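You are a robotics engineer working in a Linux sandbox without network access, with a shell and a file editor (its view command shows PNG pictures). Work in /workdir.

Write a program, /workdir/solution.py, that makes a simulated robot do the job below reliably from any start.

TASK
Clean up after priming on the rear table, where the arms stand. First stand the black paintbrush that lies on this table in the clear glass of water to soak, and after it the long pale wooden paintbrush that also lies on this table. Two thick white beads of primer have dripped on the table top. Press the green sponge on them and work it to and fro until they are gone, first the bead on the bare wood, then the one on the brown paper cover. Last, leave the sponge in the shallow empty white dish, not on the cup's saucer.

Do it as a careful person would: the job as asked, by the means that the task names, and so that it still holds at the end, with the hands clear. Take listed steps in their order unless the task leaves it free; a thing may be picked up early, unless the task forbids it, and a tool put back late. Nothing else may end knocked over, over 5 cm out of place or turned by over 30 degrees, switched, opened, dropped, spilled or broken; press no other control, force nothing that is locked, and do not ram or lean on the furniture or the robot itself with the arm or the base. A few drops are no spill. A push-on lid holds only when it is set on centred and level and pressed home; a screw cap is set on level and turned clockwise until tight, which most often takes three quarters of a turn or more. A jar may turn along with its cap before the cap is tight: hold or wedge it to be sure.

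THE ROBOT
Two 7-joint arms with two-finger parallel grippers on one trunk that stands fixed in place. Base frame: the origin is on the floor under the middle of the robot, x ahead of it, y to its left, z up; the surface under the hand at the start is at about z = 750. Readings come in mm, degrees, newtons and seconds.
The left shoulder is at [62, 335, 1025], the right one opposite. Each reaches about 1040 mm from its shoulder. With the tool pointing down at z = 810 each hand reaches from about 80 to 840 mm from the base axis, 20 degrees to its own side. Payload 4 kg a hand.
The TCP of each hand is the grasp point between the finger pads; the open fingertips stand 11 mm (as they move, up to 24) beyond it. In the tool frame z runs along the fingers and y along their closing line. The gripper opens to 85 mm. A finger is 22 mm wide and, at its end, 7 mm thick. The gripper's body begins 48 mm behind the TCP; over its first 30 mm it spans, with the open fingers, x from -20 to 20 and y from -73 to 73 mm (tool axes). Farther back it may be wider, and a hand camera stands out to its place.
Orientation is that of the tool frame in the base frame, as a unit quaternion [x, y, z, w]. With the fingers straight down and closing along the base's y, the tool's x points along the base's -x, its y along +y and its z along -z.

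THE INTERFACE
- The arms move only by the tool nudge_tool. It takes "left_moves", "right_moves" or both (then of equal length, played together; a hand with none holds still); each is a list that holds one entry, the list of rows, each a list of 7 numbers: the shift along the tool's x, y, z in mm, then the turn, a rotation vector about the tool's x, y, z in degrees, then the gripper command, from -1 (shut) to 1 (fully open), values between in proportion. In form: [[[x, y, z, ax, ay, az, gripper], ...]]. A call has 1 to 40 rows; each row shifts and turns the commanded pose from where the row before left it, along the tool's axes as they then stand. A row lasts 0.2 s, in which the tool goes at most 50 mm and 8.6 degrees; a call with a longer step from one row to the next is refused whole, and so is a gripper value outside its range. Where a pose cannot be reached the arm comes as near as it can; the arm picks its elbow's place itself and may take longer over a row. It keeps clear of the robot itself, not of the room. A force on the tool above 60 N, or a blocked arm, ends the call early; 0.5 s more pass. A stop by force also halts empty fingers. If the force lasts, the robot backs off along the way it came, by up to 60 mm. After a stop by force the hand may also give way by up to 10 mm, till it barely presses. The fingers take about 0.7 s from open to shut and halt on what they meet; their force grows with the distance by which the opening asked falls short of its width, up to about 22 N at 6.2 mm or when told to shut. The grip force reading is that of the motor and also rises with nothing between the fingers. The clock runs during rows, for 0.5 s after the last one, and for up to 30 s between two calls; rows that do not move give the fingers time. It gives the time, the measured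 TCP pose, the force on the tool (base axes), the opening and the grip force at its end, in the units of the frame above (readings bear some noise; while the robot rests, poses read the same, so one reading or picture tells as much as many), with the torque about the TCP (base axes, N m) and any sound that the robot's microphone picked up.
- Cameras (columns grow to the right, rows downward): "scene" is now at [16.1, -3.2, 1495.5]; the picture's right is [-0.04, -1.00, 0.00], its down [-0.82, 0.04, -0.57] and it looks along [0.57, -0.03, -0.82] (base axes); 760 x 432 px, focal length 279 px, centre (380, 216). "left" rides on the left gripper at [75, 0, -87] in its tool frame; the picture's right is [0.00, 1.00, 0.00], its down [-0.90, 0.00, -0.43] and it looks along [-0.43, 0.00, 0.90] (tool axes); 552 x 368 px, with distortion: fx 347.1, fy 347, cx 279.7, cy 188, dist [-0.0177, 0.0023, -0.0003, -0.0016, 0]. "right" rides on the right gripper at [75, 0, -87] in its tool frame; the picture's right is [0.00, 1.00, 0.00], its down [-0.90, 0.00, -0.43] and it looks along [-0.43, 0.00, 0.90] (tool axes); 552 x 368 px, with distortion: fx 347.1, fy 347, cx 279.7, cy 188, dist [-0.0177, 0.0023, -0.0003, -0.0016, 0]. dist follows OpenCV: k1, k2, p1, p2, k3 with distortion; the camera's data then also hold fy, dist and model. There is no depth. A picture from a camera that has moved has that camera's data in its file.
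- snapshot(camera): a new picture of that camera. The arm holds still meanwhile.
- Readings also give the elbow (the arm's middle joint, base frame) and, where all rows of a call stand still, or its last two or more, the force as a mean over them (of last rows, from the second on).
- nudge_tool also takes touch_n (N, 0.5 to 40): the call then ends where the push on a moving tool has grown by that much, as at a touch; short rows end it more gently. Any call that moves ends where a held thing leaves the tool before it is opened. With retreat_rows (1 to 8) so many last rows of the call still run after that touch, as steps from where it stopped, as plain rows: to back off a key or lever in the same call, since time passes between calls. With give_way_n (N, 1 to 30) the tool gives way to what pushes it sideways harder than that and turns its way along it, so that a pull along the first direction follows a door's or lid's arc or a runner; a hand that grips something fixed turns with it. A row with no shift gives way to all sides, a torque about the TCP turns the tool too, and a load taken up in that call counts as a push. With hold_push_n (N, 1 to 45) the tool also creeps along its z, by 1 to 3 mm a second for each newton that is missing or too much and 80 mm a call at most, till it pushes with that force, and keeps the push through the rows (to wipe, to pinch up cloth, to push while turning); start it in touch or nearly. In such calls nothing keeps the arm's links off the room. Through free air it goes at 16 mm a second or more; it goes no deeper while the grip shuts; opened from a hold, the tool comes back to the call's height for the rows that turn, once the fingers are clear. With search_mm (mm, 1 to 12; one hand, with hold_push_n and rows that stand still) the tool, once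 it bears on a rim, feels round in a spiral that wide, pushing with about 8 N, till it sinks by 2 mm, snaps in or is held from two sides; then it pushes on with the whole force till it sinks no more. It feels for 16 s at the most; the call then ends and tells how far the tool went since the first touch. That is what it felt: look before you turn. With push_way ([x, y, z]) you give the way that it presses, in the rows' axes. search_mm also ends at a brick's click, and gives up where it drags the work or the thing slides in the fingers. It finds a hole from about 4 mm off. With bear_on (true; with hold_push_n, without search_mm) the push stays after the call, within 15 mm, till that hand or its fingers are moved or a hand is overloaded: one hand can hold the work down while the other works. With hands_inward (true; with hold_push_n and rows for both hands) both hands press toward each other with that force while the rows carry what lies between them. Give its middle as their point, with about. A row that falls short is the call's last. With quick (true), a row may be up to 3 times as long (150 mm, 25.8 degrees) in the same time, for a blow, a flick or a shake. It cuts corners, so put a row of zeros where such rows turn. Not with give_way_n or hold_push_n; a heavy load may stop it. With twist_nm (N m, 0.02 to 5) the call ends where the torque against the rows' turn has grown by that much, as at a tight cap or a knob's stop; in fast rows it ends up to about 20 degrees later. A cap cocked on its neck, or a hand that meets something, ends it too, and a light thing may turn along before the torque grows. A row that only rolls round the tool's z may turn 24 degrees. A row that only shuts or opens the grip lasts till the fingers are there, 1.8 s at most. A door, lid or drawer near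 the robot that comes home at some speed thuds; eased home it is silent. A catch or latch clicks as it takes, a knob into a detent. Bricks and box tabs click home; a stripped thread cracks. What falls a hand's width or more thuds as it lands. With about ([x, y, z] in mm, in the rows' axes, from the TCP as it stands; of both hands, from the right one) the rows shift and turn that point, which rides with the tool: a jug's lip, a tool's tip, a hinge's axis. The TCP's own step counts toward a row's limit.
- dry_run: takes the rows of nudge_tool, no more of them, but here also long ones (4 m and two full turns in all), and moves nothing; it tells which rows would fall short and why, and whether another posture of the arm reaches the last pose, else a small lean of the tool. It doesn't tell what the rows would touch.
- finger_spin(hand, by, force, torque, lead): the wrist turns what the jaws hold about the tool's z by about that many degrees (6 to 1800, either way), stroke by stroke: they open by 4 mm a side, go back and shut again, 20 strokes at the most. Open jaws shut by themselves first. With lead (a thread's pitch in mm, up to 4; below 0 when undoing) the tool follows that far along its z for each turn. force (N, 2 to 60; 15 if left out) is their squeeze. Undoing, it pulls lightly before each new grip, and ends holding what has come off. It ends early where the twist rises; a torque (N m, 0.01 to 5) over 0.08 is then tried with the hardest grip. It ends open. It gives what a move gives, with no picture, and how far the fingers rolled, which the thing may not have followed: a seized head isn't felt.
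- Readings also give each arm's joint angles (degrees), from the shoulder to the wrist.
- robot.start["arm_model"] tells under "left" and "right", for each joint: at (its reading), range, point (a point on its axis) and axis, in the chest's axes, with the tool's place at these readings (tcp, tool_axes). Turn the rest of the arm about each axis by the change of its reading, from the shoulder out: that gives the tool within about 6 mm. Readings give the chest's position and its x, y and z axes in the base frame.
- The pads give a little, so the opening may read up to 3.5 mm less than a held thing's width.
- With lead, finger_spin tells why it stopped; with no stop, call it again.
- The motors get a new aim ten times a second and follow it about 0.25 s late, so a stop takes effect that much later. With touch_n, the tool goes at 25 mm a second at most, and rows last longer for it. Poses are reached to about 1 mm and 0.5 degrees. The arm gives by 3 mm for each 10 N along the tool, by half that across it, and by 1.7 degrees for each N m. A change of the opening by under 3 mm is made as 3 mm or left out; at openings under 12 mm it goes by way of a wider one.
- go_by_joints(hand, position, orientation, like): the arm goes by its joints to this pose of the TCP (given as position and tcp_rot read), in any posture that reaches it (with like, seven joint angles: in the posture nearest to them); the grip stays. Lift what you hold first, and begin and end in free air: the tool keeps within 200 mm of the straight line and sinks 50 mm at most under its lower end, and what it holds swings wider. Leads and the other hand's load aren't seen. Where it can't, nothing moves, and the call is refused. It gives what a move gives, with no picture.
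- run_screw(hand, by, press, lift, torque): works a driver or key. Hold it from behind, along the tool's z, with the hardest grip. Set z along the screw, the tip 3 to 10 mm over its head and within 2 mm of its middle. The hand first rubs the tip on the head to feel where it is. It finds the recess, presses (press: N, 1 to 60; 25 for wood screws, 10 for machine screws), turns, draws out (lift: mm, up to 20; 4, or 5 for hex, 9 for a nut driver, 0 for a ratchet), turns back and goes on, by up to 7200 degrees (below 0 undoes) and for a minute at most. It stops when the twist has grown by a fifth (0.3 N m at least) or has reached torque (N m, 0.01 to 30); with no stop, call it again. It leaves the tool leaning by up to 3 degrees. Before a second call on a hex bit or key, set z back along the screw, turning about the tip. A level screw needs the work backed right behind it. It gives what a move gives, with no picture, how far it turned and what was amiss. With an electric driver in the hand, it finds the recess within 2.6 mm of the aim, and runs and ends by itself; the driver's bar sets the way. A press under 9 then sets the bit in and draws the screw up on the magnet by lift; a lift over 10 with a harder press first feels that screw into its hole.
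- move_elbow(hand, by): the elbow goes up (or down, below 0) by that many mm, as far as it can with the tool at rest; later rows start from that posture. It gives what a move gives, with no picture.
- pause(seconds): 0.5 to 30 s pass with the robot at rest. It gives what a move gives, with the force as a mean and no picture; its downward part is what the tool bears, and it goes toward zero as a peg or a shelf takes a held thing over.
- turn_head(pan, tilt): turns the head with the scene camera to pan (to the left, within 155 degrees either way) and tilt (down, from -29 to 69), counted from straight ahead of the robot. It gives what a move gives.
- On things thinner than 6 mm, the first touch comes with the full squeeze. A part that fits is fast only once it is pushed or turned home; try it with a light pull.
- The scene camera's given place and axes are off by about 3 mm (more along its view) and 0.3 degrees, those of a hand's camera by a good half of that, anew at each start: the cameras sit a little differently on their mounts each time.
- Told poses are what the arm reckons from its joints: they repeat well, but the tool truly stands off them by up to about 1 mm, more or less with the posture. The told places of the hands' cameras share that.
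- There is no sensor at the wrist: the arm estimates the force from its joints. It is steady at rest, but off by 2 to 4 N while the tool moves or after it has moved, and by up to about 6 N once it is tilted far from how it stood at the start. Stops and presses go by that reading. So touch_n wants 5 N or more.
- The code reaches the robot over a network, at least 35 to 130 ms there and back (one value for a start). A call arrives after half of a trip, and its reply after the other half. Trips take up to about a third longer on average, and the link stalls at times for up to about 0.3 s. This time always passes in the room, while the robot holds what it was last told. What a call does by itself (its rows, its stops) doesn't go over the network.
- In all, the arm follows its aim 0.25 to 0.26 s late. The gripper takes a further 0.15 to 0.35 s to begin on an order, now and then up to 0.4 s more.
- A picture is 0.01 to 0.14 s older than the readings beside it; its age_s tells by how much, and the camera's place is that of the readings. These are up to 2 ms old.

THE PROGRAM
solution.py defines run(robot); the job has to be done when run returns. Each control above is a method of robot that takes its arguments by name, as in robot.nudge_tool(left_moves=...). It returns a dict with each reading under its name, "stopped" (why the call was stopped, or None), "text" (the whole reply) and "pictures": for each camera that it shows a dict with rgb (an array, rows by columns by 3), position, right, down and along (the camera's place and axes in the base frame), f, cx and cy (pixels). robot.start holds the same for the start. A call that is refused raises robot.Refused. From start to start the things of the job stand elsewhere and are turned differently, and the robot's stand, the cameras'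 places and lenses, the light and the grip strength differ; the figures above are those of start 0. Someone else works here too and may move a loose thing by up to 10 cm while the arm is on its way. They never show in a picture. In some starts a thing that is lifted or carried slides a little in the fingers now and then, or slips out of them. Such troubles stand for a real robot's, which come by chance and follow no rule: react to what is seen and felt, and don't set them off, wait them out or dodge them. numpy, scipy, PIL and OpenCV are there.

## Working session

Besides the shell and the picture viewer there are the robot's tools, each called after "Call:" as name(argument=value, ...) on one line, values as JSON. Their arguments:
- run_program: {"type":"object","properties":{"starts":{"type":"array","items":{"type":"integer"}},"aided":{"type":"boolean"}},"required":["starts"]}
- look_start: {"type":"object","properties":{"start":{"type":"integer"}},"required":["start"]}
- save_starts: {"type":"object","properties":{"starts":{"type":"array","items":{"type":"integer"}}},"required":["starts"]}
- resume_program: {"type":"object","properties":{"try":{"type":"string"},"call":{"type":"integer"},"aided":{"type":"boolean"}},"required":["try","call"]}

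Start 0 reads:
time: 0.0
left_position: [369.5, 67.9, 1160.6]
left_tcp_rot: [0.0, 1.0, 0.0, 0.0]
left_ft_force: [0.0, 0.0, 0.0]
left_moment: [0.0, 0.0, 0.0]
left_opening: 85.1
left_grip_force: 0.1
left_joint angles: [25.4, 14.0, -20.4, 70.3, 4.8, 96.5, 135.3]
left_elbow: [152.0, 292.0, 1434.2]
right_position: [404.3, -218.5, 1100.0]
right_tcp_rot: [0.0, 1.0, 0.0, 0.0]
right_ft_force: [0.0, 0.0, 0.0]
right_moment: [0.0, 0.0, 0.0]
right_opening: 85.1
right_grip_force: 0.1
right_joint angles: [-36.8, 19.5, -74.9, 87.9, 18.8, 87.0, 141.7]
right_elbow: [162.0, -417.9, 1424.0]
chest position: [-0.0, 0.0, 1024.8]
chest axes: [[1.0, 0.0004, 0.0], [-0.0004, 1.0, 0.0], [0.0, 0.0, 1.0]]
head pan, tilt: [-2.5, 55.0]
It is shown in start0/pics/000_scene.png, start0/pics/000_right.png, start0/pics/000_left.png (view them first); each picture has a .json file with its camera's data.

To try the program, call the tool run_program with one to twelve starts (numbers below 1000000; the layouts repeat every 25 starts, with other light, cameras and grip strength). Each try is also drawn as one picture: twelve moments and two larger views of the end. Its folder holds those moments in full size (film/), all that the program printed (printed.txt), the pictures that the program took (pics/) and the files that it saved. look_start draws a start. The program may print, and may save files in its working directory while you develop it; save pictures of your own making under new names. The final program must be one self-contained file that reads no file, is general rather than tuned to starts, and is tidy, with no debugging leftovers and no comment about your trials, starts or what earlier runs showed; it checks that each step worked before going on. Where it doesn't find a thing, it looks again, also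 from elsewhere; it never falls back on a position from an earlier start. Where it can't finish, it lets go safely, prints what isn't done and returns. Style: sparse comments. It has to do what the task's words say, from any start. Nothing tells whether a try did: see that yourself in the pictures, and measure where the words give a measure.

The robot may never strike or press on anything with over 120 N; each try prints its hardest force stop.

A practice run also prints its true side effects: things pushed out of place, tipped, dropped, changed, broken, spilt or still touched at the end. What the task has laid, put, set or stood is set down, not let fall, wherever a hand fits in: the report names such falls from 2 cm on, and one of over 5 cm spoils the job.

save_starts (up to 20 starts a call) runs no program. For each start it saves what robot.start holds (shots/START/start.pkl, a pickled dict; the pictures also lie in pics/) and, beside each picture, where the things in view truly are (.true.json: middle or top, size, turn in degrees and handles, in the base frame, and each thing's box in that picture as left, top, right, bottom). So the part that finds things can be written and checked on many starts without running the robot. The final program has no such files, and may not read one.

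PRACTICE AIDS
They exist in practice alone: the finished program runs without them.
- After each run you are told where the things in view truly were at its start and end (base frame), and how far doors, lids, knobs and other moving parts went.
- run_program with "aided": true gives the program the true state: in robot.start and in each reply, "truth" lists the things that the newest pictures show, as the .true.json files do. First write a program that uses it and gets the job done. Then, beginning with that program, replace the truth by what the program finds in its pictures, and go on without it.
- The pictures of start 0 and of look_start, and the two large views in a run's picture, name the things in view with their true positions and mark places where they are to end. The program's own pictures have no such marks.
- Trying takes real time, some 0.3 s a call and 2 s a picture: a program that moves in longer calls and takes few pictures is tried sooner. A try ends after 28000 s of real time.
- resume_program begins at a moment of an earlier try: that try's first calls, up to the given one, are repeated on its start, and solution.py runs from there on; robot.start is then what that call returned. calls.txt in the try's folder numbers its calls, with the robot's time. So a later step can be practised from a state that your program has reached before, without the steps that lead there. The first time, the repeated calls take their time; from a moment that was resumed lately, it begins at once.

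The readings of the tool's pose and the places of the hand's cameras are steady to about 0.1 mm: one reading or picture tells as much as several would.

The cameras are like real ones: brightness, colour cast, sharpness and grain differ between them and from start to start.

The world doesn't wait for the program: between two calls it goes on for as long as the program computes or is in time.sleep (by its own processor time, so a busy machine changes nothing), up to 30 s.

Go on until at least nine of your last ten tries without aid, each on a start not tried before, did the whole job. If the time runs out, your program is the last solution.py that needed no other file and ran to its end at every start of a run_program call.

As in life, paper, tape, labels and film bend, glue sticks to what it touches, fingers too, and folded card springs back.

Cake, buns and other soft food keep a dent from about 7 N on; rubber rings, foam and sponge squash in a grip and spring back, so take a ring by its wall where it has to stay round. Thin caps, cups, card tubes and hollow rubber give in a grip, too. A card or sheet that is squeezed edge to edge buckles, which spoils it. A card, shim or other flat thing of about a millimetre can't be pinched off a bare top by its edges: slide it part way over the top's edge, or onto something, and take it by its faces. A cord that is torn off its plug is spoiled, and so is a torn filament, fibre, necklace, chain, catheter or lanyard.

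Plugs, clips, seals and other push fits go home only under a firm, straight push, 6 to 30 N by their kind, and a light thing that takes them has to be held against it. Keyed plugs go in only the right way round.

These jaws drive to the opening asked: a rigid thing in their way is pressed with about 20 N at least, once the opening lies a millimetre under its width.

```bash
cd /workdir; ls -laR . | head -60; cat start0/pics/*.json; nproc; free -g; python3 -c "import cv2, numpy, scipy; print(cv2.__version__, numpy.__version__, scipy.__version__)"; python3 --version
```

```text
.:
total 16
drwxr-xr-x  4 agent agent 4096 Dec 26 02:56 .
drwxr-xr-x 22 root  root  4096 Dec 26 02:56 ..
drwxr-xr-x  2 agent agent 4096 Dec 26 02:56 pics
drwxr-xr-x  3 agent agent 4096 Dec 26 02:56 start0

./pics:
total 8
drwxr-xr-x 2 agent agent 4096 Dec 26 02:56 .
drwxr-xr-x 4 agent agent 4096 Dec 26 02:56 ..

./start0:
total 12
drwxr-xr-x 3 agent agent 4096 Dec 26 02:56 .
drwxr-xr-x 4 agent agent 4096 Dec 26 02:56 ..
drwxr-xr-x 2 agent agent 4096 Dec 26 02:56 pics

./start0/pics:
total 1008
drwxr-xr-x 2 agent agent   4096 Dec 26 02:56 .
drwxr-xr-x 3 agent agent   4096 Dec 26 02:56 ..
-rw-r--r-- 1 agent agent    274 Jan  1  1970 000_left.json
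-rw-r--r-- 1 agent agent 268078 Jan  1  1970 000_left.png
-rw-r--r-- 1 agent agent    273 Jan  1  1970 000_right.json
-rw-r--r-- 1 agent agent 241596 Jan  1  1970 000_right.png
-rw-r--r-- 1 agent agent    192 Jan  1  1970 000_scene.json
-rw-r--r-- 1 agent agent 498686 Jan  1  1970 000_scene.png
{"position": [294.1, 68.2, 1247.2], "right": [0.0013, 1.0, -0.0001], "down": [0.9027, -0.0012, 0.4302], "along": [0.4302, -0.0006, -0.9027], "f": 347.1, "cx": 279.7, "cy": 188.0, "fy": 347.0, "dist": [-0.0177, 0.0023, -0.0003, -0.0016, 0], "model": "radial", "age_s": 0.018}{"position": [328.5, -219.5, 1187.1], "right": [0.0006, 1.0, 0.001], "down": [0.9026, -0.0009, 0.4303], "along": [0.4303, 0.0006, -0.9026], "f": 347.1, "cx": 279.7, "cy": 188.0, "fy": 347.0, "dist": [-0.0177, 0.0023, -0.0003, -0.0016, 0], "model": "radial", "age_s": 0.034}{"position": [16.1, -3.2, 1495.5], "right": [-0.044, -0.999, 0.0], "down": [-0.8179, 0.036, -0.5742], "along": [0.5736, -0.0253, -0.8187], "f": 279.4, "cx": 380.0, "cy": 216.0, "age_s": 0.016}2
               total        used        free      shared  buff/cache   available
Mem:               3           0           3           0           0           3
Swap:              0           0           0
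4.12.0 2.3.5 1.16.1
Python 3.13.15
```

View /workdir/start0/pics/000_scene.png

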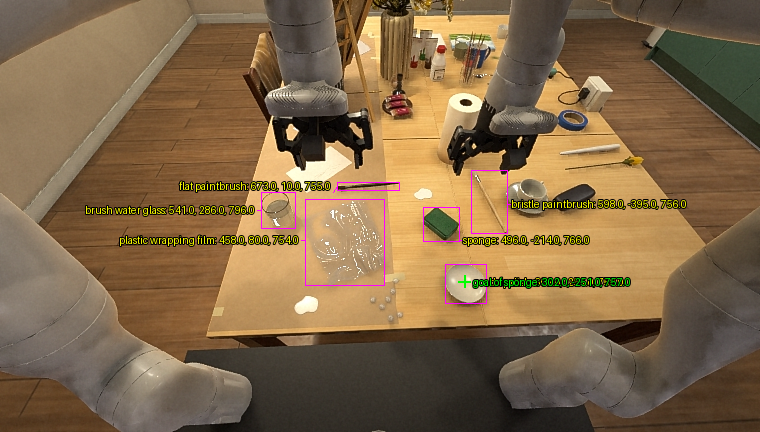

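View /workdir/start0/pics/000_right.png

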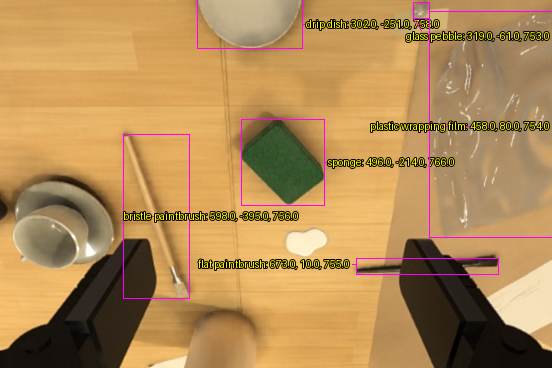

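View /workdir/start0/pics/000_left.png

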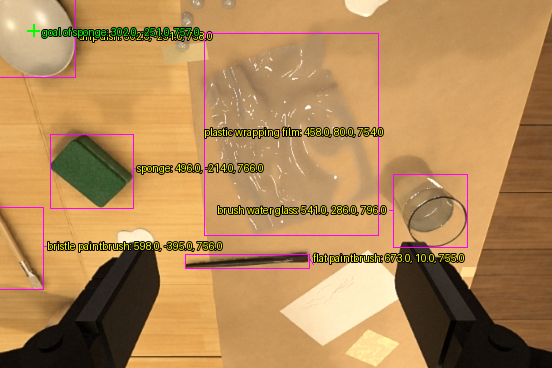

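Call:
save_starts(starts=[0,1,2,3,4,5,6,7,8,9,10,11,12,13,14])

```text
shots/0: start.pkl, pics/000_scene.true.json, pics/000_right.true.json, pics/000_left.true.json
shots/1: start.pkl, pics/000_scene.true.json, pics/000_right.true.json, pics/000_left.true.json
shots/2: start.pkl, pics/000_scene.true.json, pics/000_right.true.json, pics/000_left.true.json
shots/3: start.pkl, pics/000_scene.true.json, pics/000_right.true.json, pics/000_left.true.json
shots/4: start.pkl, pics/000_scene.true.json, pics/000_right.true.json, pics/000_left.true.json
shots/5: start.pkl, pics/000_scene.true.json, pics/000_right.true.json, pics/000_left.true.json
shots/6: start.pkl, pics/000_scene.true.json, pics/000_right.true.json, pics/000_left.true.json
shots/7: start.pkl, pics/000_scene.true.json, pics/000_right.true.json, pics/000_left.true.json
shots/8: start.pkl, pics/000_scene.true.json, pics/000_right.true.json, pics/000_left.true.json
shots/9: start.pkl, pics/000_scene.true.json, pics/000_right.true.json, pics/000_left.true.json
shots/10: start.pkl, pics/000_scene.true.json, pics/000_right.true.json, pics/000_left.true.json
shots/11: start.pkl, pics/000_scene.true.json, pics/000_right.true.json, pics/000_left.true.json
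shots/12: start.pkl, pics/000_scene.true.json, pics/000_right.true.json, pics/000_left.true.json
shots/13: start.pkl, pics/000_scene.true.json, pics/000_right.true.json, pics/000_left.true.json
shots/14: start.pkl, pics/000_scene.true.json, pics/000_right.true.json, pics/000_left.true.json
```

```bash
cd /workdir; ls -R shots/0; cat shots/0/pics/000_scene.true.json; echo; python3 -c "
import pickle
s=pickle.load(open('shots/0/start.pkl','rb'))
for k,v in s.items():
    if k=='pictures':
        for c,p in v.items(): print(c,{a:(b if a!='rgb' else b.shape) for a,b in p.items()})
    else: print(k,repr(v))
"
```

```text
shots/0:
pics
start.pkl

shots/0/pics:
000_left.json
000_left.png
000_left.true.json
000_right.json
000_right.png
000_right.true.json
000_scene.json
000_scene.png
000_scene.true.json
{"time_s": 0.0, "things": [{"name": "flat paintbrush", "centre": [673.0, 10.0, 755.0], "size": [217.0, 16.0, 11.0], "yaw": 95.0, "tilt": 1, "foot_top_z": [748.0, 762.0], "box": [337, 182, 399, 190]}, {"name": "brush water glass", "centre": [541.0, 286.0, 796.0], "size": [80.0, 78.0, 92.0], "yaw": -149.0, "tilt": 0, "foot_top_z": [750.0, 842.0], "box": [261, 192, 295, 228]}, {"name": "bristle paintbrush", "centre": [598.0, -395.0, 756.0], "size": [272.0, 18.0, 13.0], "yaw": 9.0, "tilt": 1, "foot_top_z": [748.0, 764.0], "box": [471, 170, 507, 233]}, {"name": "sponge", "centre": [496.0, -214.0, 766.0], "corners": [[443.0, -221.0, 779.0], [482.0, -266.0, 753.0], [550.0, -207.0, 753.0], [510.0, -162.0, 767.0]], "top_z": 782.0, "box": [423, 207, 459, 241]}, {"name": "drip dish", "centre": [302.0, -251.0, 758.0], "size": [112.0, 109.0, 16.0], "yaw": -109.0, "tilt": 0, "foot_top_z": [750.0, 766.0], "box": [445, 264, 486, 303]}, {"name": "glass pebble", "centre": [319.0, -61.0, 753.0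], "size": [18.0, 17.0, 6.0], "yaw": 90.0, "tilt": 0, "foot_top_z": [750.0, 756.0]}, {"name": "plastic wrapping film", "centre": [458.0, 80.0, 754.0], "corners": [[304.0, 124.0, 762.0], [367.0, -28.0, 774.0], [620.0, 26.0, 758.0], [542.0, 230.0, 754.0]], "top_z": 782.0, "own_corners": [[620.0, 26.0, 758.0], [542.0, 230.0, 754.0], [304.0, 124.0, 762.0], [375.0, -29.0, 782.0]], "lies_open": 0.9, "box": [305, 199, 384, 285]}]}
stopped None
text 'time: 0.0\nleft_position: [369.5, 67.9, 1160.6]\nleft_tcp_rot: [0.0, 1.0, 0.0, 0.0]\nleft_ft_force: [0.0, 0.0, 0.0]\nleft_moment: [0.0, 0.0, 0.0]\nleft_opening: 85.1\nleft_grip_force: 0.1\nleft_joint angles: [25.4, 14.0, -20.4, 70.3, 4.8, 96.5, 135.3]\nleft_elbow: [152.0, 292.0, 1434.2]\nright_position: [404.3, -218.5, 1100.0]\nright_tcp_rot: [0.0, 1.0, 0.0, 0.0]\nright_ft_force: [0.0, 0.0, 0.0]\nright_moment: [0.0, 0.0, 0.0]\nright_opening: 85.1\nright_grip_force: 0.1\nright_joint angles: [-36.8, 19.5, -74.9, 87.9, 18.8, 87.0, 141.7]\nright_elbow: [162.0, -417.9, 1424.0]\nchest position: [-0.0, 0.0, 1024.8]\nchest axes: [[1.0, 0.0004, 0.0], [-0.0004, 1.0, 0.0], [0.0, 0.0, 1.0]]\nhead pan, tilt: [-2.5, 55.0]'
time 0.0
left_position [369.5, 67.9, 1160.6]
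left_tcp_rot [0.0, 1.0, 0.0, 0.0]
left_ft_force [0.0, 0.0, 0.0]
left_moment [0.0, 0.0, 0.0]
left_opening 85.1
left_grip_force 0.1
left_joint angles [25.4, 14.0, -20.4, 70.3, 4.8, 96.5, 135.3]
left_elbow [152.0, 292.0, 1434.2]
right_position [404.3, -218.5, 1100.0]
right_tcp_rot [0.0, 1.0, 0.0, 0.0]
right_ft_force [0.0, 0.0, 0.0]
right_moment [0.0, 0.0, 0.0]
right_opening 85.1
right_grip_force 0.1
right_joint angles [-36.8, 19.5, -74.9, 87.9, 18.8, 87.0, 141.7]
right_elbow [162.0, -417.9, 1424.0]
chest position [-0.0, 0.0, 1024.8]
chest axes [[1.0, 0.0004, 0.0], [-0.0004, 1.0, 0.0], [0.0, 0.0, 1.0]]
head pan, tilt [-2.5, 55.0]
scene {'position': array([  16.1,   -3.2, 1495.5]), 'right': array([-0.044, -0.999,  0.   ]), 'down': array([-0.8179,  0.036 , -0.5742]), 'along': array([ 0.5736, -0.0253, -0.8187]), 'f': 279.4, 'cx': 380.0, 'cy': 216.0, 'age_s': 0.016, 'rgb': (432, 760, 3)}
right {'position': array([ 328.5, -219.5, 1187.1]), 'right': array([6.e-04, 1.e+00, 1.e-03]), 'down': array([ 9.026e-01, -9.000e-04,  4.303e-01]), 'along': array([ 4.303e-01,  6.000e-04, -9.026e-01]), 'f': 347.1, 'cx': 279.7, 'cy': 188.0, 'fy': 347.0, 'dist': array([-0.0177,  0.0023, -0.0003, -0.0016,  0.    ]), 'model': 'radial', 'age_s': 0.034, 'rgb': (368, 552, 3)}
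left {'position': array([ 294.1,   68.2, 1247.2]), 'right': array([ 1.3e-03,  1.0e+00, -1.0e-04]), 'down': array([ 0.9027, -0.0012,  0.4302]), 'along': array([ 4.302e-01, -6.000e-04, -9.027e-01]), 'f': 347.1, 'cx': 279.7, 'cy': 188.0, 'fy': 347.0, 'dist': array([-0.0177,  0.0023, -0.0003, -0.0016,  0.    ]), 'model': 'radial', 'age_s': 0.018, 'rgb': (368, 552, 3)}
arm_model {'left': {'at': [25.45, 14.0, -20.39, 70.25, 4.84, 96.54, 135.33], 'range': [[-175.0, 175.0], [-126.0, 126.0], [-175.0, 175.0], [2.0, 145.0], [-175.0, 175.0], [-117.0, 117.0], [-175.0, 175.0]], 'point': [[60.0, 330.0, -128.4], [62.3, 334.9, 0.0], [111.0, 318.7, 204.1], [152.5, 292.4, 408.8], [295.1, 142.2, 433.2], [369.7, 68.1, 445.3], [369.6, 67.8, 277.8]], 'axis': [[0.0, 0.0, -1.0], [0.4296, 0.903, 0.0], [0.2185, -0.1039, 0.9703], [0.708, 0.7012, -0.0843], [0.7059, -0.699, 0.1144], [0.7037, 0.7105, -0.0005], [0.0, -0.0007, -1.0]], 'slides': [False, False, False, False, False, False, False], 'tcp': [369.6, 67.7, 135.8], 'tool_axes': [[-1.0, 0.001, 0.0], [0.001, 1.0, -0.0007], [0.0, -0.0007, -1.0]]}, 'right': {'at': [-36.76, 19.47, -74.92, 87.88, 18.79, 87.02, 141.68], 'range': [[-175.0, 175.0], [-126.0, 126.0], [-175.0, 175.0], [2.0, 145.0], [-175.0, 175.0], [-117.0, 117.0], [-175.0, 175.0]], 'point': [[60.0, -330.0, -128.4], [56.8, -334.3, 0.0], [109.1, -381.4, 198.4], [161.6, -418.5, 398.8], [321.3, -284.7, 390.0], [404.2, -219.0, 384.5], [404.2, -218.8, 217.1]], 'axis': [[0.0, 0.0, 1.0], [0.5984, 0.8012, 0.0], [-0.267, 0.1994, -0.9428], [-0.5737, 0.7533, 0.3218], [-0.7837, -0.619, 0.0518], [-0.6198, 0.7848, 0.0001], [-0.0001, -0.0002, 1.0]], 'slides': [False, False, False, False, False, False, False], 'tcp': [404.2, -218.8, 75.0], 'tool_axes': [[-1.0, 0.0003, -0.0001], [0.0003, 1.0, 0.0002], [0.0001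, 0.0002, -1.0]]}}
```

```bash
cd /workdir; mkdir -p view; cat > mont.py <<'E'
import sys,cv2,numpy as np
def mont(files,out,cols=2,scale=1.0,crop=None):
    ims=[]
    for f in files:
        im=cv2.imread(f) if isinstance(f,str) else f
        if crop: im=im[crop[1]:crop[3],crop[0]:crop[2]]
        im=cv2.resize(im,None,fx=scale,fy=scale,interpolation=cv2.INTER_CUBIC if scale>1 else cv2.INTER_AREA)
        if isinstance(f,str): cv2.putText(im,f[-34:],(3,12),0,0.4,(0,255,255),1)
        ims.append(im)
    h=max(i.shape[0] for i in ims);w=max(i.shape[1] for i in ims)
    rows=(len(ims)+cols-1)//cols
    M=np.zeros((rows*h,cols*w,3),np.uint8)
    for k,i in enumerate(ims): M[k//cols*h:k//cols*h+i.shape[0],k%cols*w:k%cols*w+i.shape[1]]=i
    cv2.imwrite(out,M)
if __name__=='__main__':
    mont(sys.argv[4:],sys.argv[1],int(sys.argv[2]),float(sys.argv[3]))
E
python3 -c "
from mont import *
mont([f'shots/{i}/pics/000_scene.png' for i in range(0,6)],'view/a.png',2,1.6,(130,60,700,380))
mont([f'shots/{i}/pics/000_scene.png' for i in range(6,15)],'view/b.png',3,1.15,(130,60,700,380))
"
python3 - <<'E'
import json,pickle
for i in range(15):
    s=pickle.load(open(f'shots/{i}/start.pkl','rb'))
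    print(i,s['left_position'],s['right_position'],s['head pan, tilt'],s['chest position'],s['pictures']['scene']['position'],s['pictures']['scene']['f'],s['left_tcp_rot'])
    d={}
    for c in ('scene','left','right'):
        for t in json.load(open(f'shots/{i}/pics/000_{c}.true.json'))['things']:
            d[(t['name'],tuple(t['centre']))]=t
    for k,t in sorted(d.items()):
        print('    ',t['name'],t['centre'],t.get('size'),t.get('yaw'),t.get('foot_top_z',t.get('top_z')))
E
```

```text
0 [369.5, 67.9, 1160.6] [404.3, -218.5, 1100.0] [-2.5, 55.0] [-0.0, 0.0, 1024.8] [  16.1   -3.2 1495.5] 279.4 [0.0, 1.0, 0.0, 0.0]
     bristle paintbrush [598.0, -395.0, 756.0] [272.0, 18.0, 13.0] 9.0 [748.0, 764.0]
     brush water glass [541.0, 286.0, 796.0] [80.0, 78.0, 92.0] -149.0 [750.0, 842.0]
     drip dish [302.0, -251.0, 758.0] [112.0, 109.0, 16.0] -109.0 [750.0, 766.0]
     flat paintbrush [673.0, 10.0, 755.0] [217.0, 16.0, 11.0] 95.0 [748.0, 762.0]
     glass pebble [319.0, -61.0, 753.0] [18.0, 17.0, 6.0] 90.0 [750.0, 756.0]
     plastic wrapping film [458.0, 80.0, 754.0] None None 782.0
     sponge [496.0, -214.0, 766.0] None None 782.0
1 [341.7, 535.3, 1093.5] [399.0, -229.4, 1116.0] [-17.2, 53.4] [-0.1, 0.1, 1024.7] [  14.4  -21.8 1497.4] 346.8 [0.0, 1.0, -0.001, 0.001]
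     bristle paintbrush [651.0, -361.0, 756.0] [272.0, 18.0, 13.0] -179.0 [748.0, 764.0]
     brush water glass [579.0, 230.0, 796.0] [80.0, 78.0, 92.0] 173.0 [750.0, 842.0]
     drip dish [367.0, -401.0, 758.0] [112.0, 109.0, 16.0] 162.0 [750.0, 766.0]
     flat paintbrush [763.0, 272.0, 755.0] [217.0, 16.0, 11.0] 39.0 [748.0, 762.0]
     glass pebble [326.0, -115.0, 753.0] [18.0, 17.0, 6.0] -110.0 [750.0, 756.0]
     sponge [598.0, -169.0, 766.0] None None 782.0
2 [389.6, 244.1, 1147.9] [421.5, -184.4, 1120.1] [15.3, 61.7] [-0.2, -0.1, 1025.0] [   6.4   17.1 1487.5] 301.9 [0.0, 1.0, 0.001, 0.001]
     bristle paintbrush [676.0, -260.0, 756.0] [272.0, 18.0, 13.0] -175.0 [748.0, 764.0]
     brush water glass [399.0, 466.0, 796.0] [80.0, 78.0, 92.0] -176.0 [750.0, 842.0]
     drip dish [466.0, -384.0, 758.0] [112.0, 109.0, 16.0] -27.0 [750.0, 766.0]
     flat paintbrush [759.0, 418.0, 755.0] [217.0, 16.0, 11.0] 87.0 [748.0, 762.0]
     glass pebble [326.0, 35.0, 753.0] [18.0, 17.0, 6.0] -110.0 [750.0, 756.0]
     plastic wrapping film [558.0, 180.0, 754.0] None None 782.0
     sponge [523.0, -174.0, 766.0] None None 782.0
3 [540.8, 41.7, 1064.5] [445.4, -311.5, 1101.0] [-8.5, 65.5] [-0.0, -0.1, 1024.7] [   3.4   -8.9 1483.2] 263.8 [0.0, 1.0, 0.0, -0.001]
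     bristle paintbrush [581.0, -402.0, 756.0] [272.0, 18.0, 13.0] 19.0 [748.0, 764.0]
     brush water glass [437.0, 316.0, 796.0] [80.0, 78.0, 92.0] 124.0 [750.0, 842.0]
     coffee cup [598.0, -583.0, 783.0] [108.0, 82.0, 57.0] -55.0 [755.0, 812.0]
     drip dish [436.0, -609.0, 758.0] [112.0, 109.0, 16.0] 154.0 [750.0, 766.0]
     flat paintbrush [680.0, 11.0, 755.0] [217.0, 16.0, 11.0] 100.0 [748.0, 762.0]
     kitchen roll [819.0, -361.0, 862.0] [108.0, 105.0, 225.0] 90.0 [750.0, 975.0]
     pencil sketch [770.0, 140.0, 750.0] None None 751.0
     plastic wrapping film [458.0, 30.0, 754.0] None None 782.0
     sponge [231.0, -236.0, 766.0] None None 782.0
4 [326.7, 553.6, 1124.5] [428.4, -165.6, 1083.2] [-20.7, 59.7] [0.1, -0.1, 1024.9] [   6.6  -23.6 1489.7] 284.6 [-0.002, 1.0, 0.0, 0.0]
     bristle paintbrush [716.0, -307.0, 756.0] [272.0, 18.0, 13.0] -178.0 [748.0, 764.0]
     brush water glass [665.0, 290.0, 796.0] [80.0, 78.0, 92.0] -150.0 [750.0, 842.0]
     drip dish [455.0, -511.0, 758.0] [112.0, 109.0, 16.0] 68.0 [750.0, 766.0]
     flat paintbrush [852.0, 324.0, 755.0] [217.0, 16.0, 11.0] -83.0 [748.0, 762.0]
     plastic wrapping film [608.0, 80.0, 754.0] None None 782.0
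     sponge [684.0, -96.0, 766.0] None None 782.0
5 [408.9, 210.6, 1097.3] [442.4, -126.2, 1123.1] [-9.5, 59.3] [-0.0, -0.0, 1024.8] [  10.5  -11.1 1490.2] 260.6 [0.0, 1.0, 0.0, 0.0]
     bristle paintbrush [640.0, -308.0, 756.0] [272.0, 18.0, 13.0] 3.0 [748.0, 764.0]
     brush water glass [440.0, 417.0, 796.0] [80.0, 78.0, 92.0] 98.0 [750.0, 842.0]
     drip dish [403.0, -382.0, 758.0] [112.0, 109.0, 16.0] -13.0 [750.0, 766.0]
     flat paintbrush [741.0, 406.0, 755.0] [217.0, 16.0, 11.0] 17.0 [748.0, 762.0]
     plastic wrapping film [508.0, 180.0, 754.0] None None 782.0
     sponge [521.0, -203.0, 766.0] None None 782.0
6 [372.4, 54.9, 1158.9] [454.2, -432.3, 1067.6] [-20.3, 64.6] [-0.1, -0.0, 1024.8] [ 1.4000e+00 -2.1200e+01  1.4843e+03] 274.3 [0.0, 1.0, 0.0, 0.0]
     bristle paintbrush [399.0, -260.0, 756.0] [272.0, 18.0, 13.0] 14.0 [748.0, 764.0]
     brush water glass [347.0, 270.0, 796.0] [80.0, 78.0, 92.0] 19.0 [750.0, 842.0]
     coffee cup [648.0, -583.0, 783.0] [108.0, 82.0, 57.0] -55.0 [755.0, 812.0]
     drip dish [337.0, -439.0, 758.0] [112.0, 109.0, 16.0] 54.0 [750.0, 766.0]
     flat paintbrush [717.0, 45.0, 755.0] [217.0, 16.0, 11.0] -104.0 [748.0, 762.0]
     plastic wrapping film [508.0, 30.0, 754.0] None None 782.0
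     saucer [641.0, -573.0, 760.0] [136.0, 133.0, 21.0] 90.0 [750.0, 771.0]
     sponge [514.0, -406.0, 766.0] None None 782.0
7 [406.7, 214.2, 1147.4] [418.9, -189.1, 1088.3] [-6.3, 53.1] [-0.0, 0.1, 1024.9] [  17.6   -8.2 1497.9] 300.9 [0.0, 1.0, 0.0, 0.001]
     bristle paintbrush [570.0, -237.0, 756.0] [272.0, 18.0, 13.0] 170.0 [748.0, 764.0]
     brush water glass [381.0, 388.0, 796.0] [80.0, 78.0, 92.0] -159.0 [750.0, 842.0]
     drip dish [300.0, -435.0, 758.0] [112.0, 109.0, 16.0] 176.0 [750.0, 766.0]
     flat paintbrush [711.0, 377.0, 755.0] [217.0, 16.0, 11.0] -46.0 [748.0, 762.0]
     plastic wrapping film [508.0, 130.0, 754.0] None None 782.0
     sponge [440.0, -118.0, 766.0] None None 782.0
8 [427.7, 167.4, 1061.6] [415.5, -196.1, 1149.4] [7.7, 53.5] [0.0, -0.0, 1024.8] [  17.     9.8 1497.4] 317.8 [0.0, 1.0, 0.0, 0.0]
     bristle paintbrush [696.0, -275.0, 756.0] [272.0, 18.0, 13.0] -161.0 [748.0, 764.0]
     brush water glass [477.0, 376.0, 796.0] [80.0, 78.0, 92.0] -5.0 [750.0, 842.0]
     drip dish [366.0, -341.0, 758.0] [112.0, 109.0, 16.0] 85.0 [750.0, 766.0]
     flat paintbrush [846.0, 78.0, 755.0] [217.0, 16.0, 11.0] -98.0 [748.0, 762.0]
     glass pebble [348.0, 31.0, 753.0] [18.0, 17.0, 6.0] -150.0 [750.0, 756.0]
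     glass pebble [368.0, 54.0, 753.0] [18.0, 17.0, 6.0] -70.0 [750.0, 756.0]
     plastic wrapping film [558.0, 130.0, 754.0] None None 782.0
     sponge [416.0, -147.0, 766.0] None None 782.0
9 [459.8, 21.0, 1163.2] [427.4, -459.8, 1153.1] [-12.0, 56.8] [-0.1, -0.1, 1024.9] [  12.7  -14.6 1493.2] 270.3 [0.0, 1.0, 0.0, 0.0]
     bristle paintbrush [608.0, -431.0, 756.0] [272.0, 18.0, 13.0] 12.0 [748.0, 764.0]
     brush water glass [675.0, 264.0, 796.0] [80.0, 78.0, 92.0] -136.0 [750.0, 842.0]
     drip dish [476.0, -593.0, 758.0] [112.0, 109.0, 16.0] 73.0 [750.0, 766.0]
     flat paintbrush [631.0, -157.0, 755.0] [217.0, 16.0, 11.0] 5.0 [748.0, 762.0]
     plastic wrapping film [558.0, -20.0, 754.0] None None 782.0
     sponge [372.0, -309.0, 766.0] None None 782.0
10 [431.8, 157.8, 1141.9] [420.9, -184.5, 1134.5] [0.4, 52.8] [-0.1, -0.0, 1024.9] [1.8300e+01 6.0000e-01 1.4982e+03] 261.7 [0.0, 1.0, 0.0, 0.0]
     bristle paintbrush [490.0, -199.0, 756.0] [272.0, 18.0, 13.0] 172.0 [748.0, 764.0]
     brush water glass [739.0, 421.0, 796.0] [80.0, 78.0, 92.0] -3.0 [750.0, 842.0]
     drip dish [498.0, -379.0, 758.0] [112.0, 109.0, 16.0] 9.0 [750.0, 766.0]
     flat paintbrush [730.0, 128.0, 755.0] [217.0, 16.0, 11.0] -70.0 [748.0, 762.0]
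     plastic wrapping film [508.0, 130.0, 754.0] None None 782.0
     sponge [396.0, -77.0, 766.0] None None 782.0
11 [452.2, 83.0, 1075.2] [359.4, -286.9, 1158.2] [-14.0, 68.8] [0.1, 0.0, 1024.7] [  -1.7  -13.5 1480. ] 274.4 [0.0, 1.0, -0.001, 0.0]
     bristle paintbrush [467.0, -287.0, 756.0] [272.0, 18.0, 13.0] -134.0 [748.0, 764.0]
     brush water glass [355.0, 294.0, 796.0] [80.0, 78.0, 92.0] 44.0 [750.0, 842.0]
     drip dish [306.0, -575.0, 758.0] [112.0, 109.0, 16.0] 42.0 [750.0, 766.0]
     flat paintbrush [746.0, 338.0, 755.0] [217.0, 16.0, 11.0] 72.0 [748.0, 762.0]
     plastic wrapping film [458.0, 80.0, 754.0] None None 782.0
     sponge [275.0, -328.0, 766.0] None None 782.0
12 [434.3, 150.9, 1070.4] [418.2, -190.6, 1088.6] [-7.2, 55.4] [-0.2, 0.1, 1024.8] [  15.1   -9.  1494.9] 339.0 [0.0, 1.0, 0.001, 0.0]
     bristle paintbrush [548.0, -306.0, 756.0] [272.0, 18.0, 13.0] 72.0 [748.0, 764.0]
     brush water glass [707.0, 363.0, 796.0] [80.0, 78.0, 92.0] 69.0 [750.0, 842.0]
     drip dish [385.0, -431.0, 758.0] [112.0, 109.0, 16.0] 150.0 [750.0, 766.0]
     flat paintbrush [516.0, 266.0, 755.0] [217.0, 16.0, 11.0] -4.0 [748.0, 762.0]
     glass pebble [369.0, -61.0, 753.0] [18.0, 17.0, 6.0] 90.0 [750.0, 756.0]
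     plastic wrapping film [508.0, 80.0, 754.0] None None 782.0
     sponge [541.0, -100.0, 766.0] None None 782.0
13 [331.0, 546.8, 1076.3] [398.8, -228.6, 1137.0] [-13.0, 59.5] [-0.0, 0.0, 1024.8] [   9.5  -15.1 1490. ] 267.5 [0.0, 1.0, 0.0, 0.0]
     bristle paintbrush [676.0, -356.0, 756.0] [272.0, 18.0, 13.0] 35.0 [748.0, 764.0]
     brush water glass [661.0, 344.0, 796.0] [80.0, 78.0, 92.0] -26.0 [750.0, 842.0]
     drip dish [476.0, -494.0, 758.0] [112.0, 109.0, 16.0] 73.0 [750.0, 766.0]
     flat paintbrush [821.0, 321.0, 755.0] [217.0, 16.0, 11.0] -38.0 [748.0, 763.0]
     sponge [376.0, -189.0, 766.0] None None 782.0
14 [439.2, 136.4, 1112.0] [373.1, -269.2, 1126.0] [-10.3, 52.9] [-0.1, -0.0, 1024.7] [  17.   -13.2 1498.1] 331.7 [0.0, 1.0, 0.0, 0.0]
     bristle paintbrush [515.0, -347.0, 756.0] [272.0, 18.0, 13.0] -171.0 [748.0, 764.0]
     brush water glass [438.0, 301.0, 796.0] [80.0, 78.0, 92.0] 104.0 [750.0, 842.0]
     drip dish [381.0, -517.0, 758.0] [112.0, 109.0, 16.0] 31.0 [750.0, 766.0]
     flat paintbrush [682.0, 292.0, 755.0] [217.0, 16.0, 11.0] 176.0 [748.0, 762.0]
     plastic wrapping film [508.0, 30.0, 754.0] None None 782.0
     sponge [487.0, -182.0, 766.0] None None 782.0
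```

View /workdir/view/a.png

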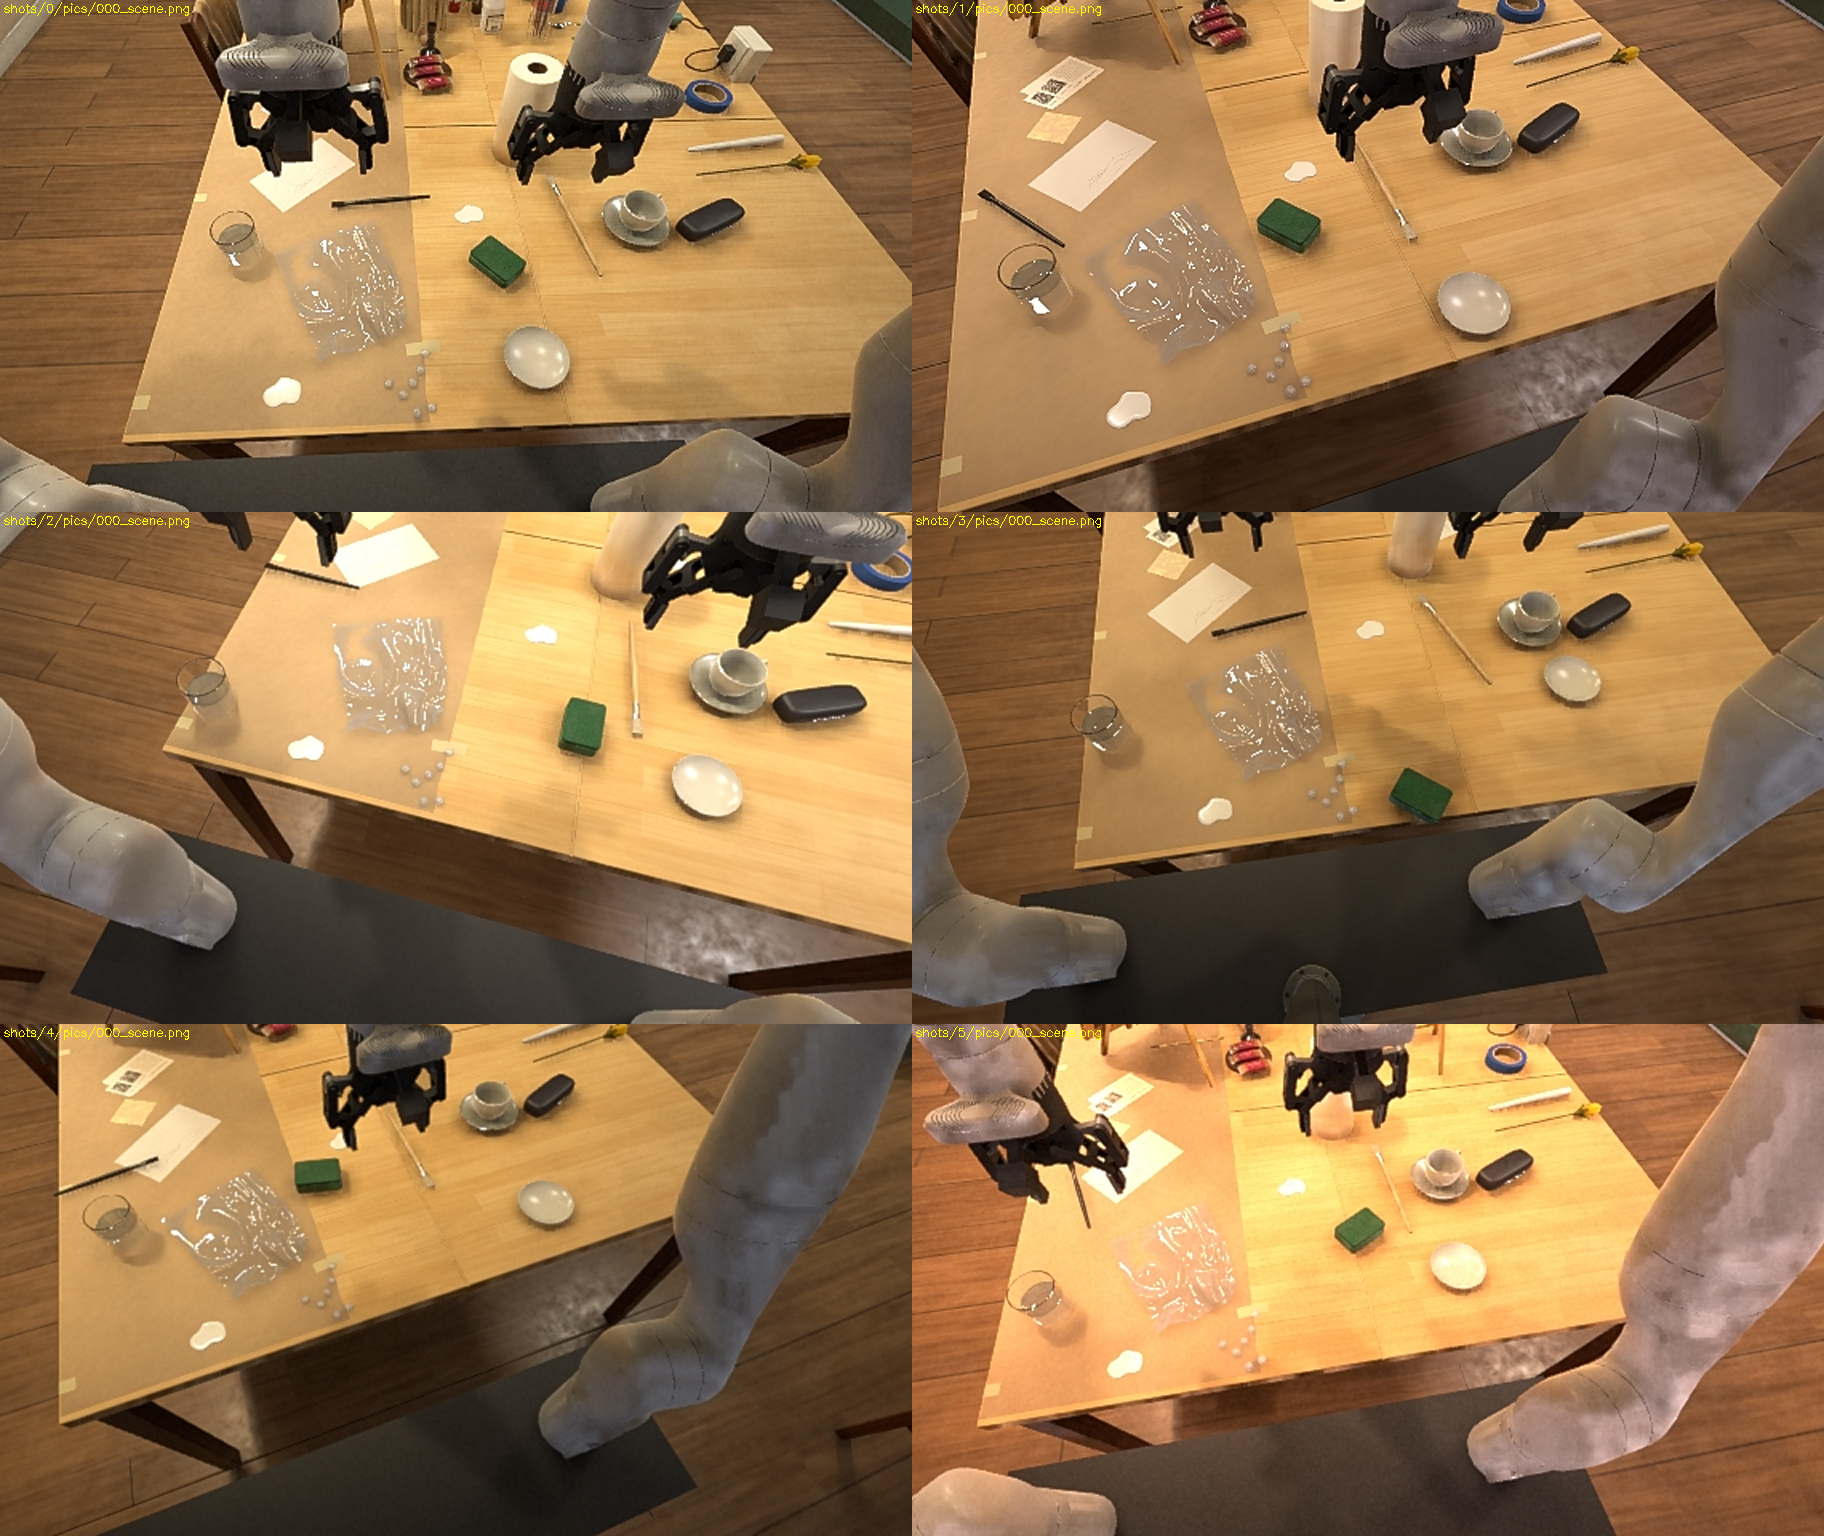

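View /workdir/view/b.png

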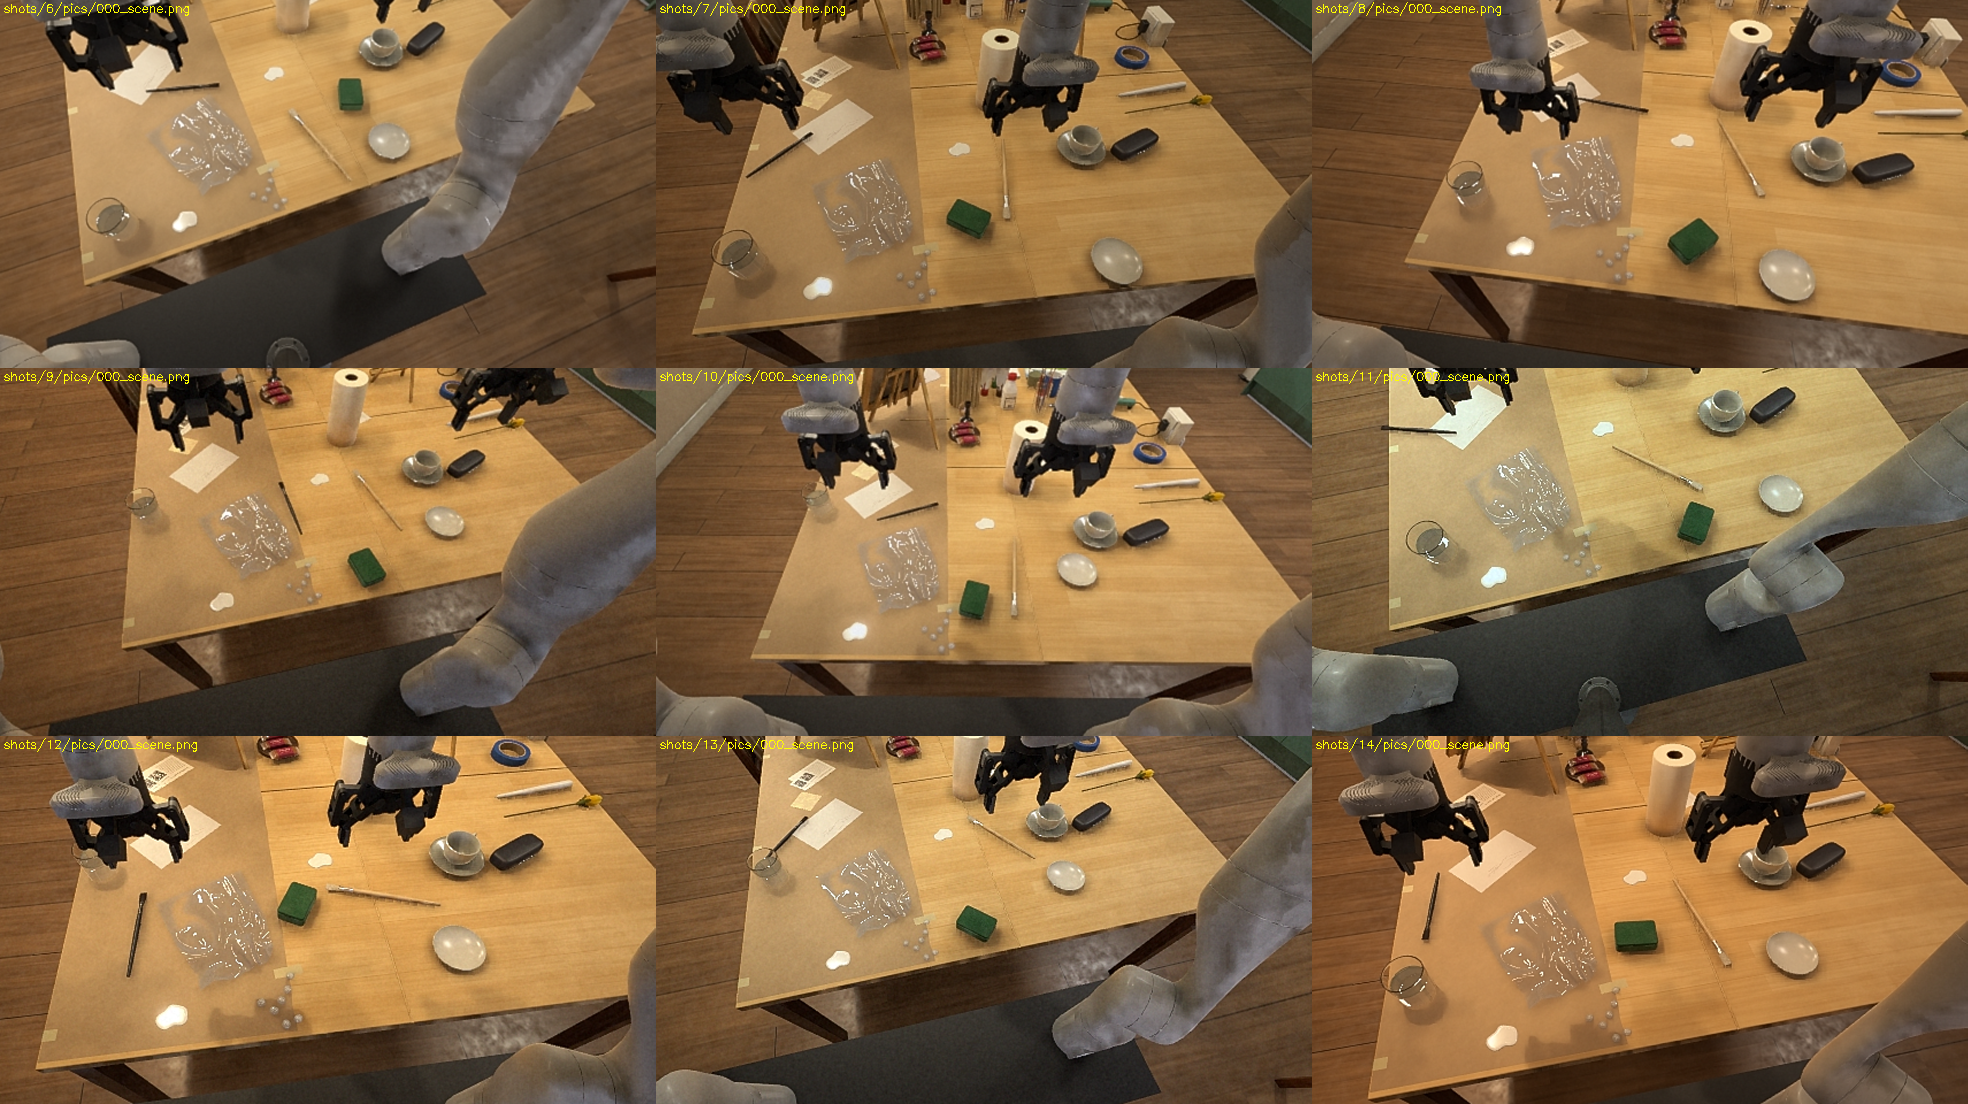

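```bash
cd /workdir; cat > solution.py <<'E'
import os, sys, time, pickle
import numpy as np
from scipy.spatial.transform import Rotation as Rot

def run(robot):
    print(os.getcwd(), os.path.exists('/workdir/mont.py'), sys.version, os.cpu_count())
    S = {'r': robot.start}
    print(robot.start.get('truth'))
    def pose(h):
        return np.array(S['r'][h+'_position']), Rot.from_quat(S['r'][h+'_tcp_rot'])
    def move(h, p, R, g, **kw):
        p0, R0 = pose(h)
        rv = (R0.inv()*R).as_rotvec()
        n = int(max(1, np.ceil(np.linalg.norm(p-p0)/40), np.ceil(np.degrees(np.linalg.norm(rv))/8)))
        rows = []
        for i in range(n):
            Ri = R0*Rot.from_rotvec(rv*i/n)
            rows.append([*map(float,Ri.inv().apply((p-p0)/n)), *map(float,np.degrees(rv/n)), g])
        t=time.time()
        r = getattr(robot,'nudge_tool')(**{h+'_moves': [rows]}, **kw)
        S['r'] = r
        print('move', h, np.round(p), '->', r[h+'_position'], r[h+'_joint angles'], r[h+'_elbow'], r[h+'_opening'], r[h+'_ft_force'], r['stopped'], list(r['pictures']), r['time'], round(time.time()-t,2))
        return r
    D = Rot.from_quat([0,1,0,0])
    r = move('left', np.array([560,100,1000.]), D, 1)
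    print(r['text']); print([k for k in r])
    r = robot.snapshot(camera='left'); print(r['text']); print([k for k in r])
    r = robot.dry_run(left_moves=[[[0,0,100,0,0,0,1],[-500,0,0,0,0,0,1],[0,0,0,0,0,90,1]]]); print(r)
    r = robot.dry_run(left_moves=[[[0,0,100,0,0,0,1]]]); print(r)
    move('left', np.array([673,10,860.]), Rot.from_euler('z',5,degrees=True)*D, 1); robot.snapshot(camera='left')
    move('left', np.array([541,286,950.]), D, 1); robot.snapshot(camera='left')
    move('left', np.array([270,200,880.]), D, 1); robot.snapshot(camera='left')
    move('left', np.array([400,400,1100.]), D, 1)
    move('right', np.array([600,-395,880.]), Rot.from_euler('z',-80,degrees=True)*D, 1); robot.snapshot(camera='right')
    move('right', np.array([520,-200,880.]), D, 1); robot.snapshot(camera='right')
    move('right', np.array([330,-250,880.]), D, 1); robot.snapshot(camera='right')
    for g in (-1, -0.6, -0.3, 0.0, 0.4, 1):
        move('right', np.array([400,-380,790.]), D, g)
        move('right', np.array([400,-380,790.]), D, g)
        robot.snapshot(camera='right')
        p,_=pose('right')
        rows=[[0,0,1,0,0,0,g]]*40
        r=robot.nudge_tool(right_moves=[rows],touch_n=5); S['r']=r
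        print('touch',g,r['right_position'],r['right_opening'],r['right_ft_force'],r['stopped'])
    print(r['text'])
    move('right', np.array([400,-380,900.]), D, 1)
    r=robot.turn_head(pan=-10,tilt=55); print(list(r['pictures']))
    robot.snapshot(camera='scene')
E
```

```text
(no output)
```

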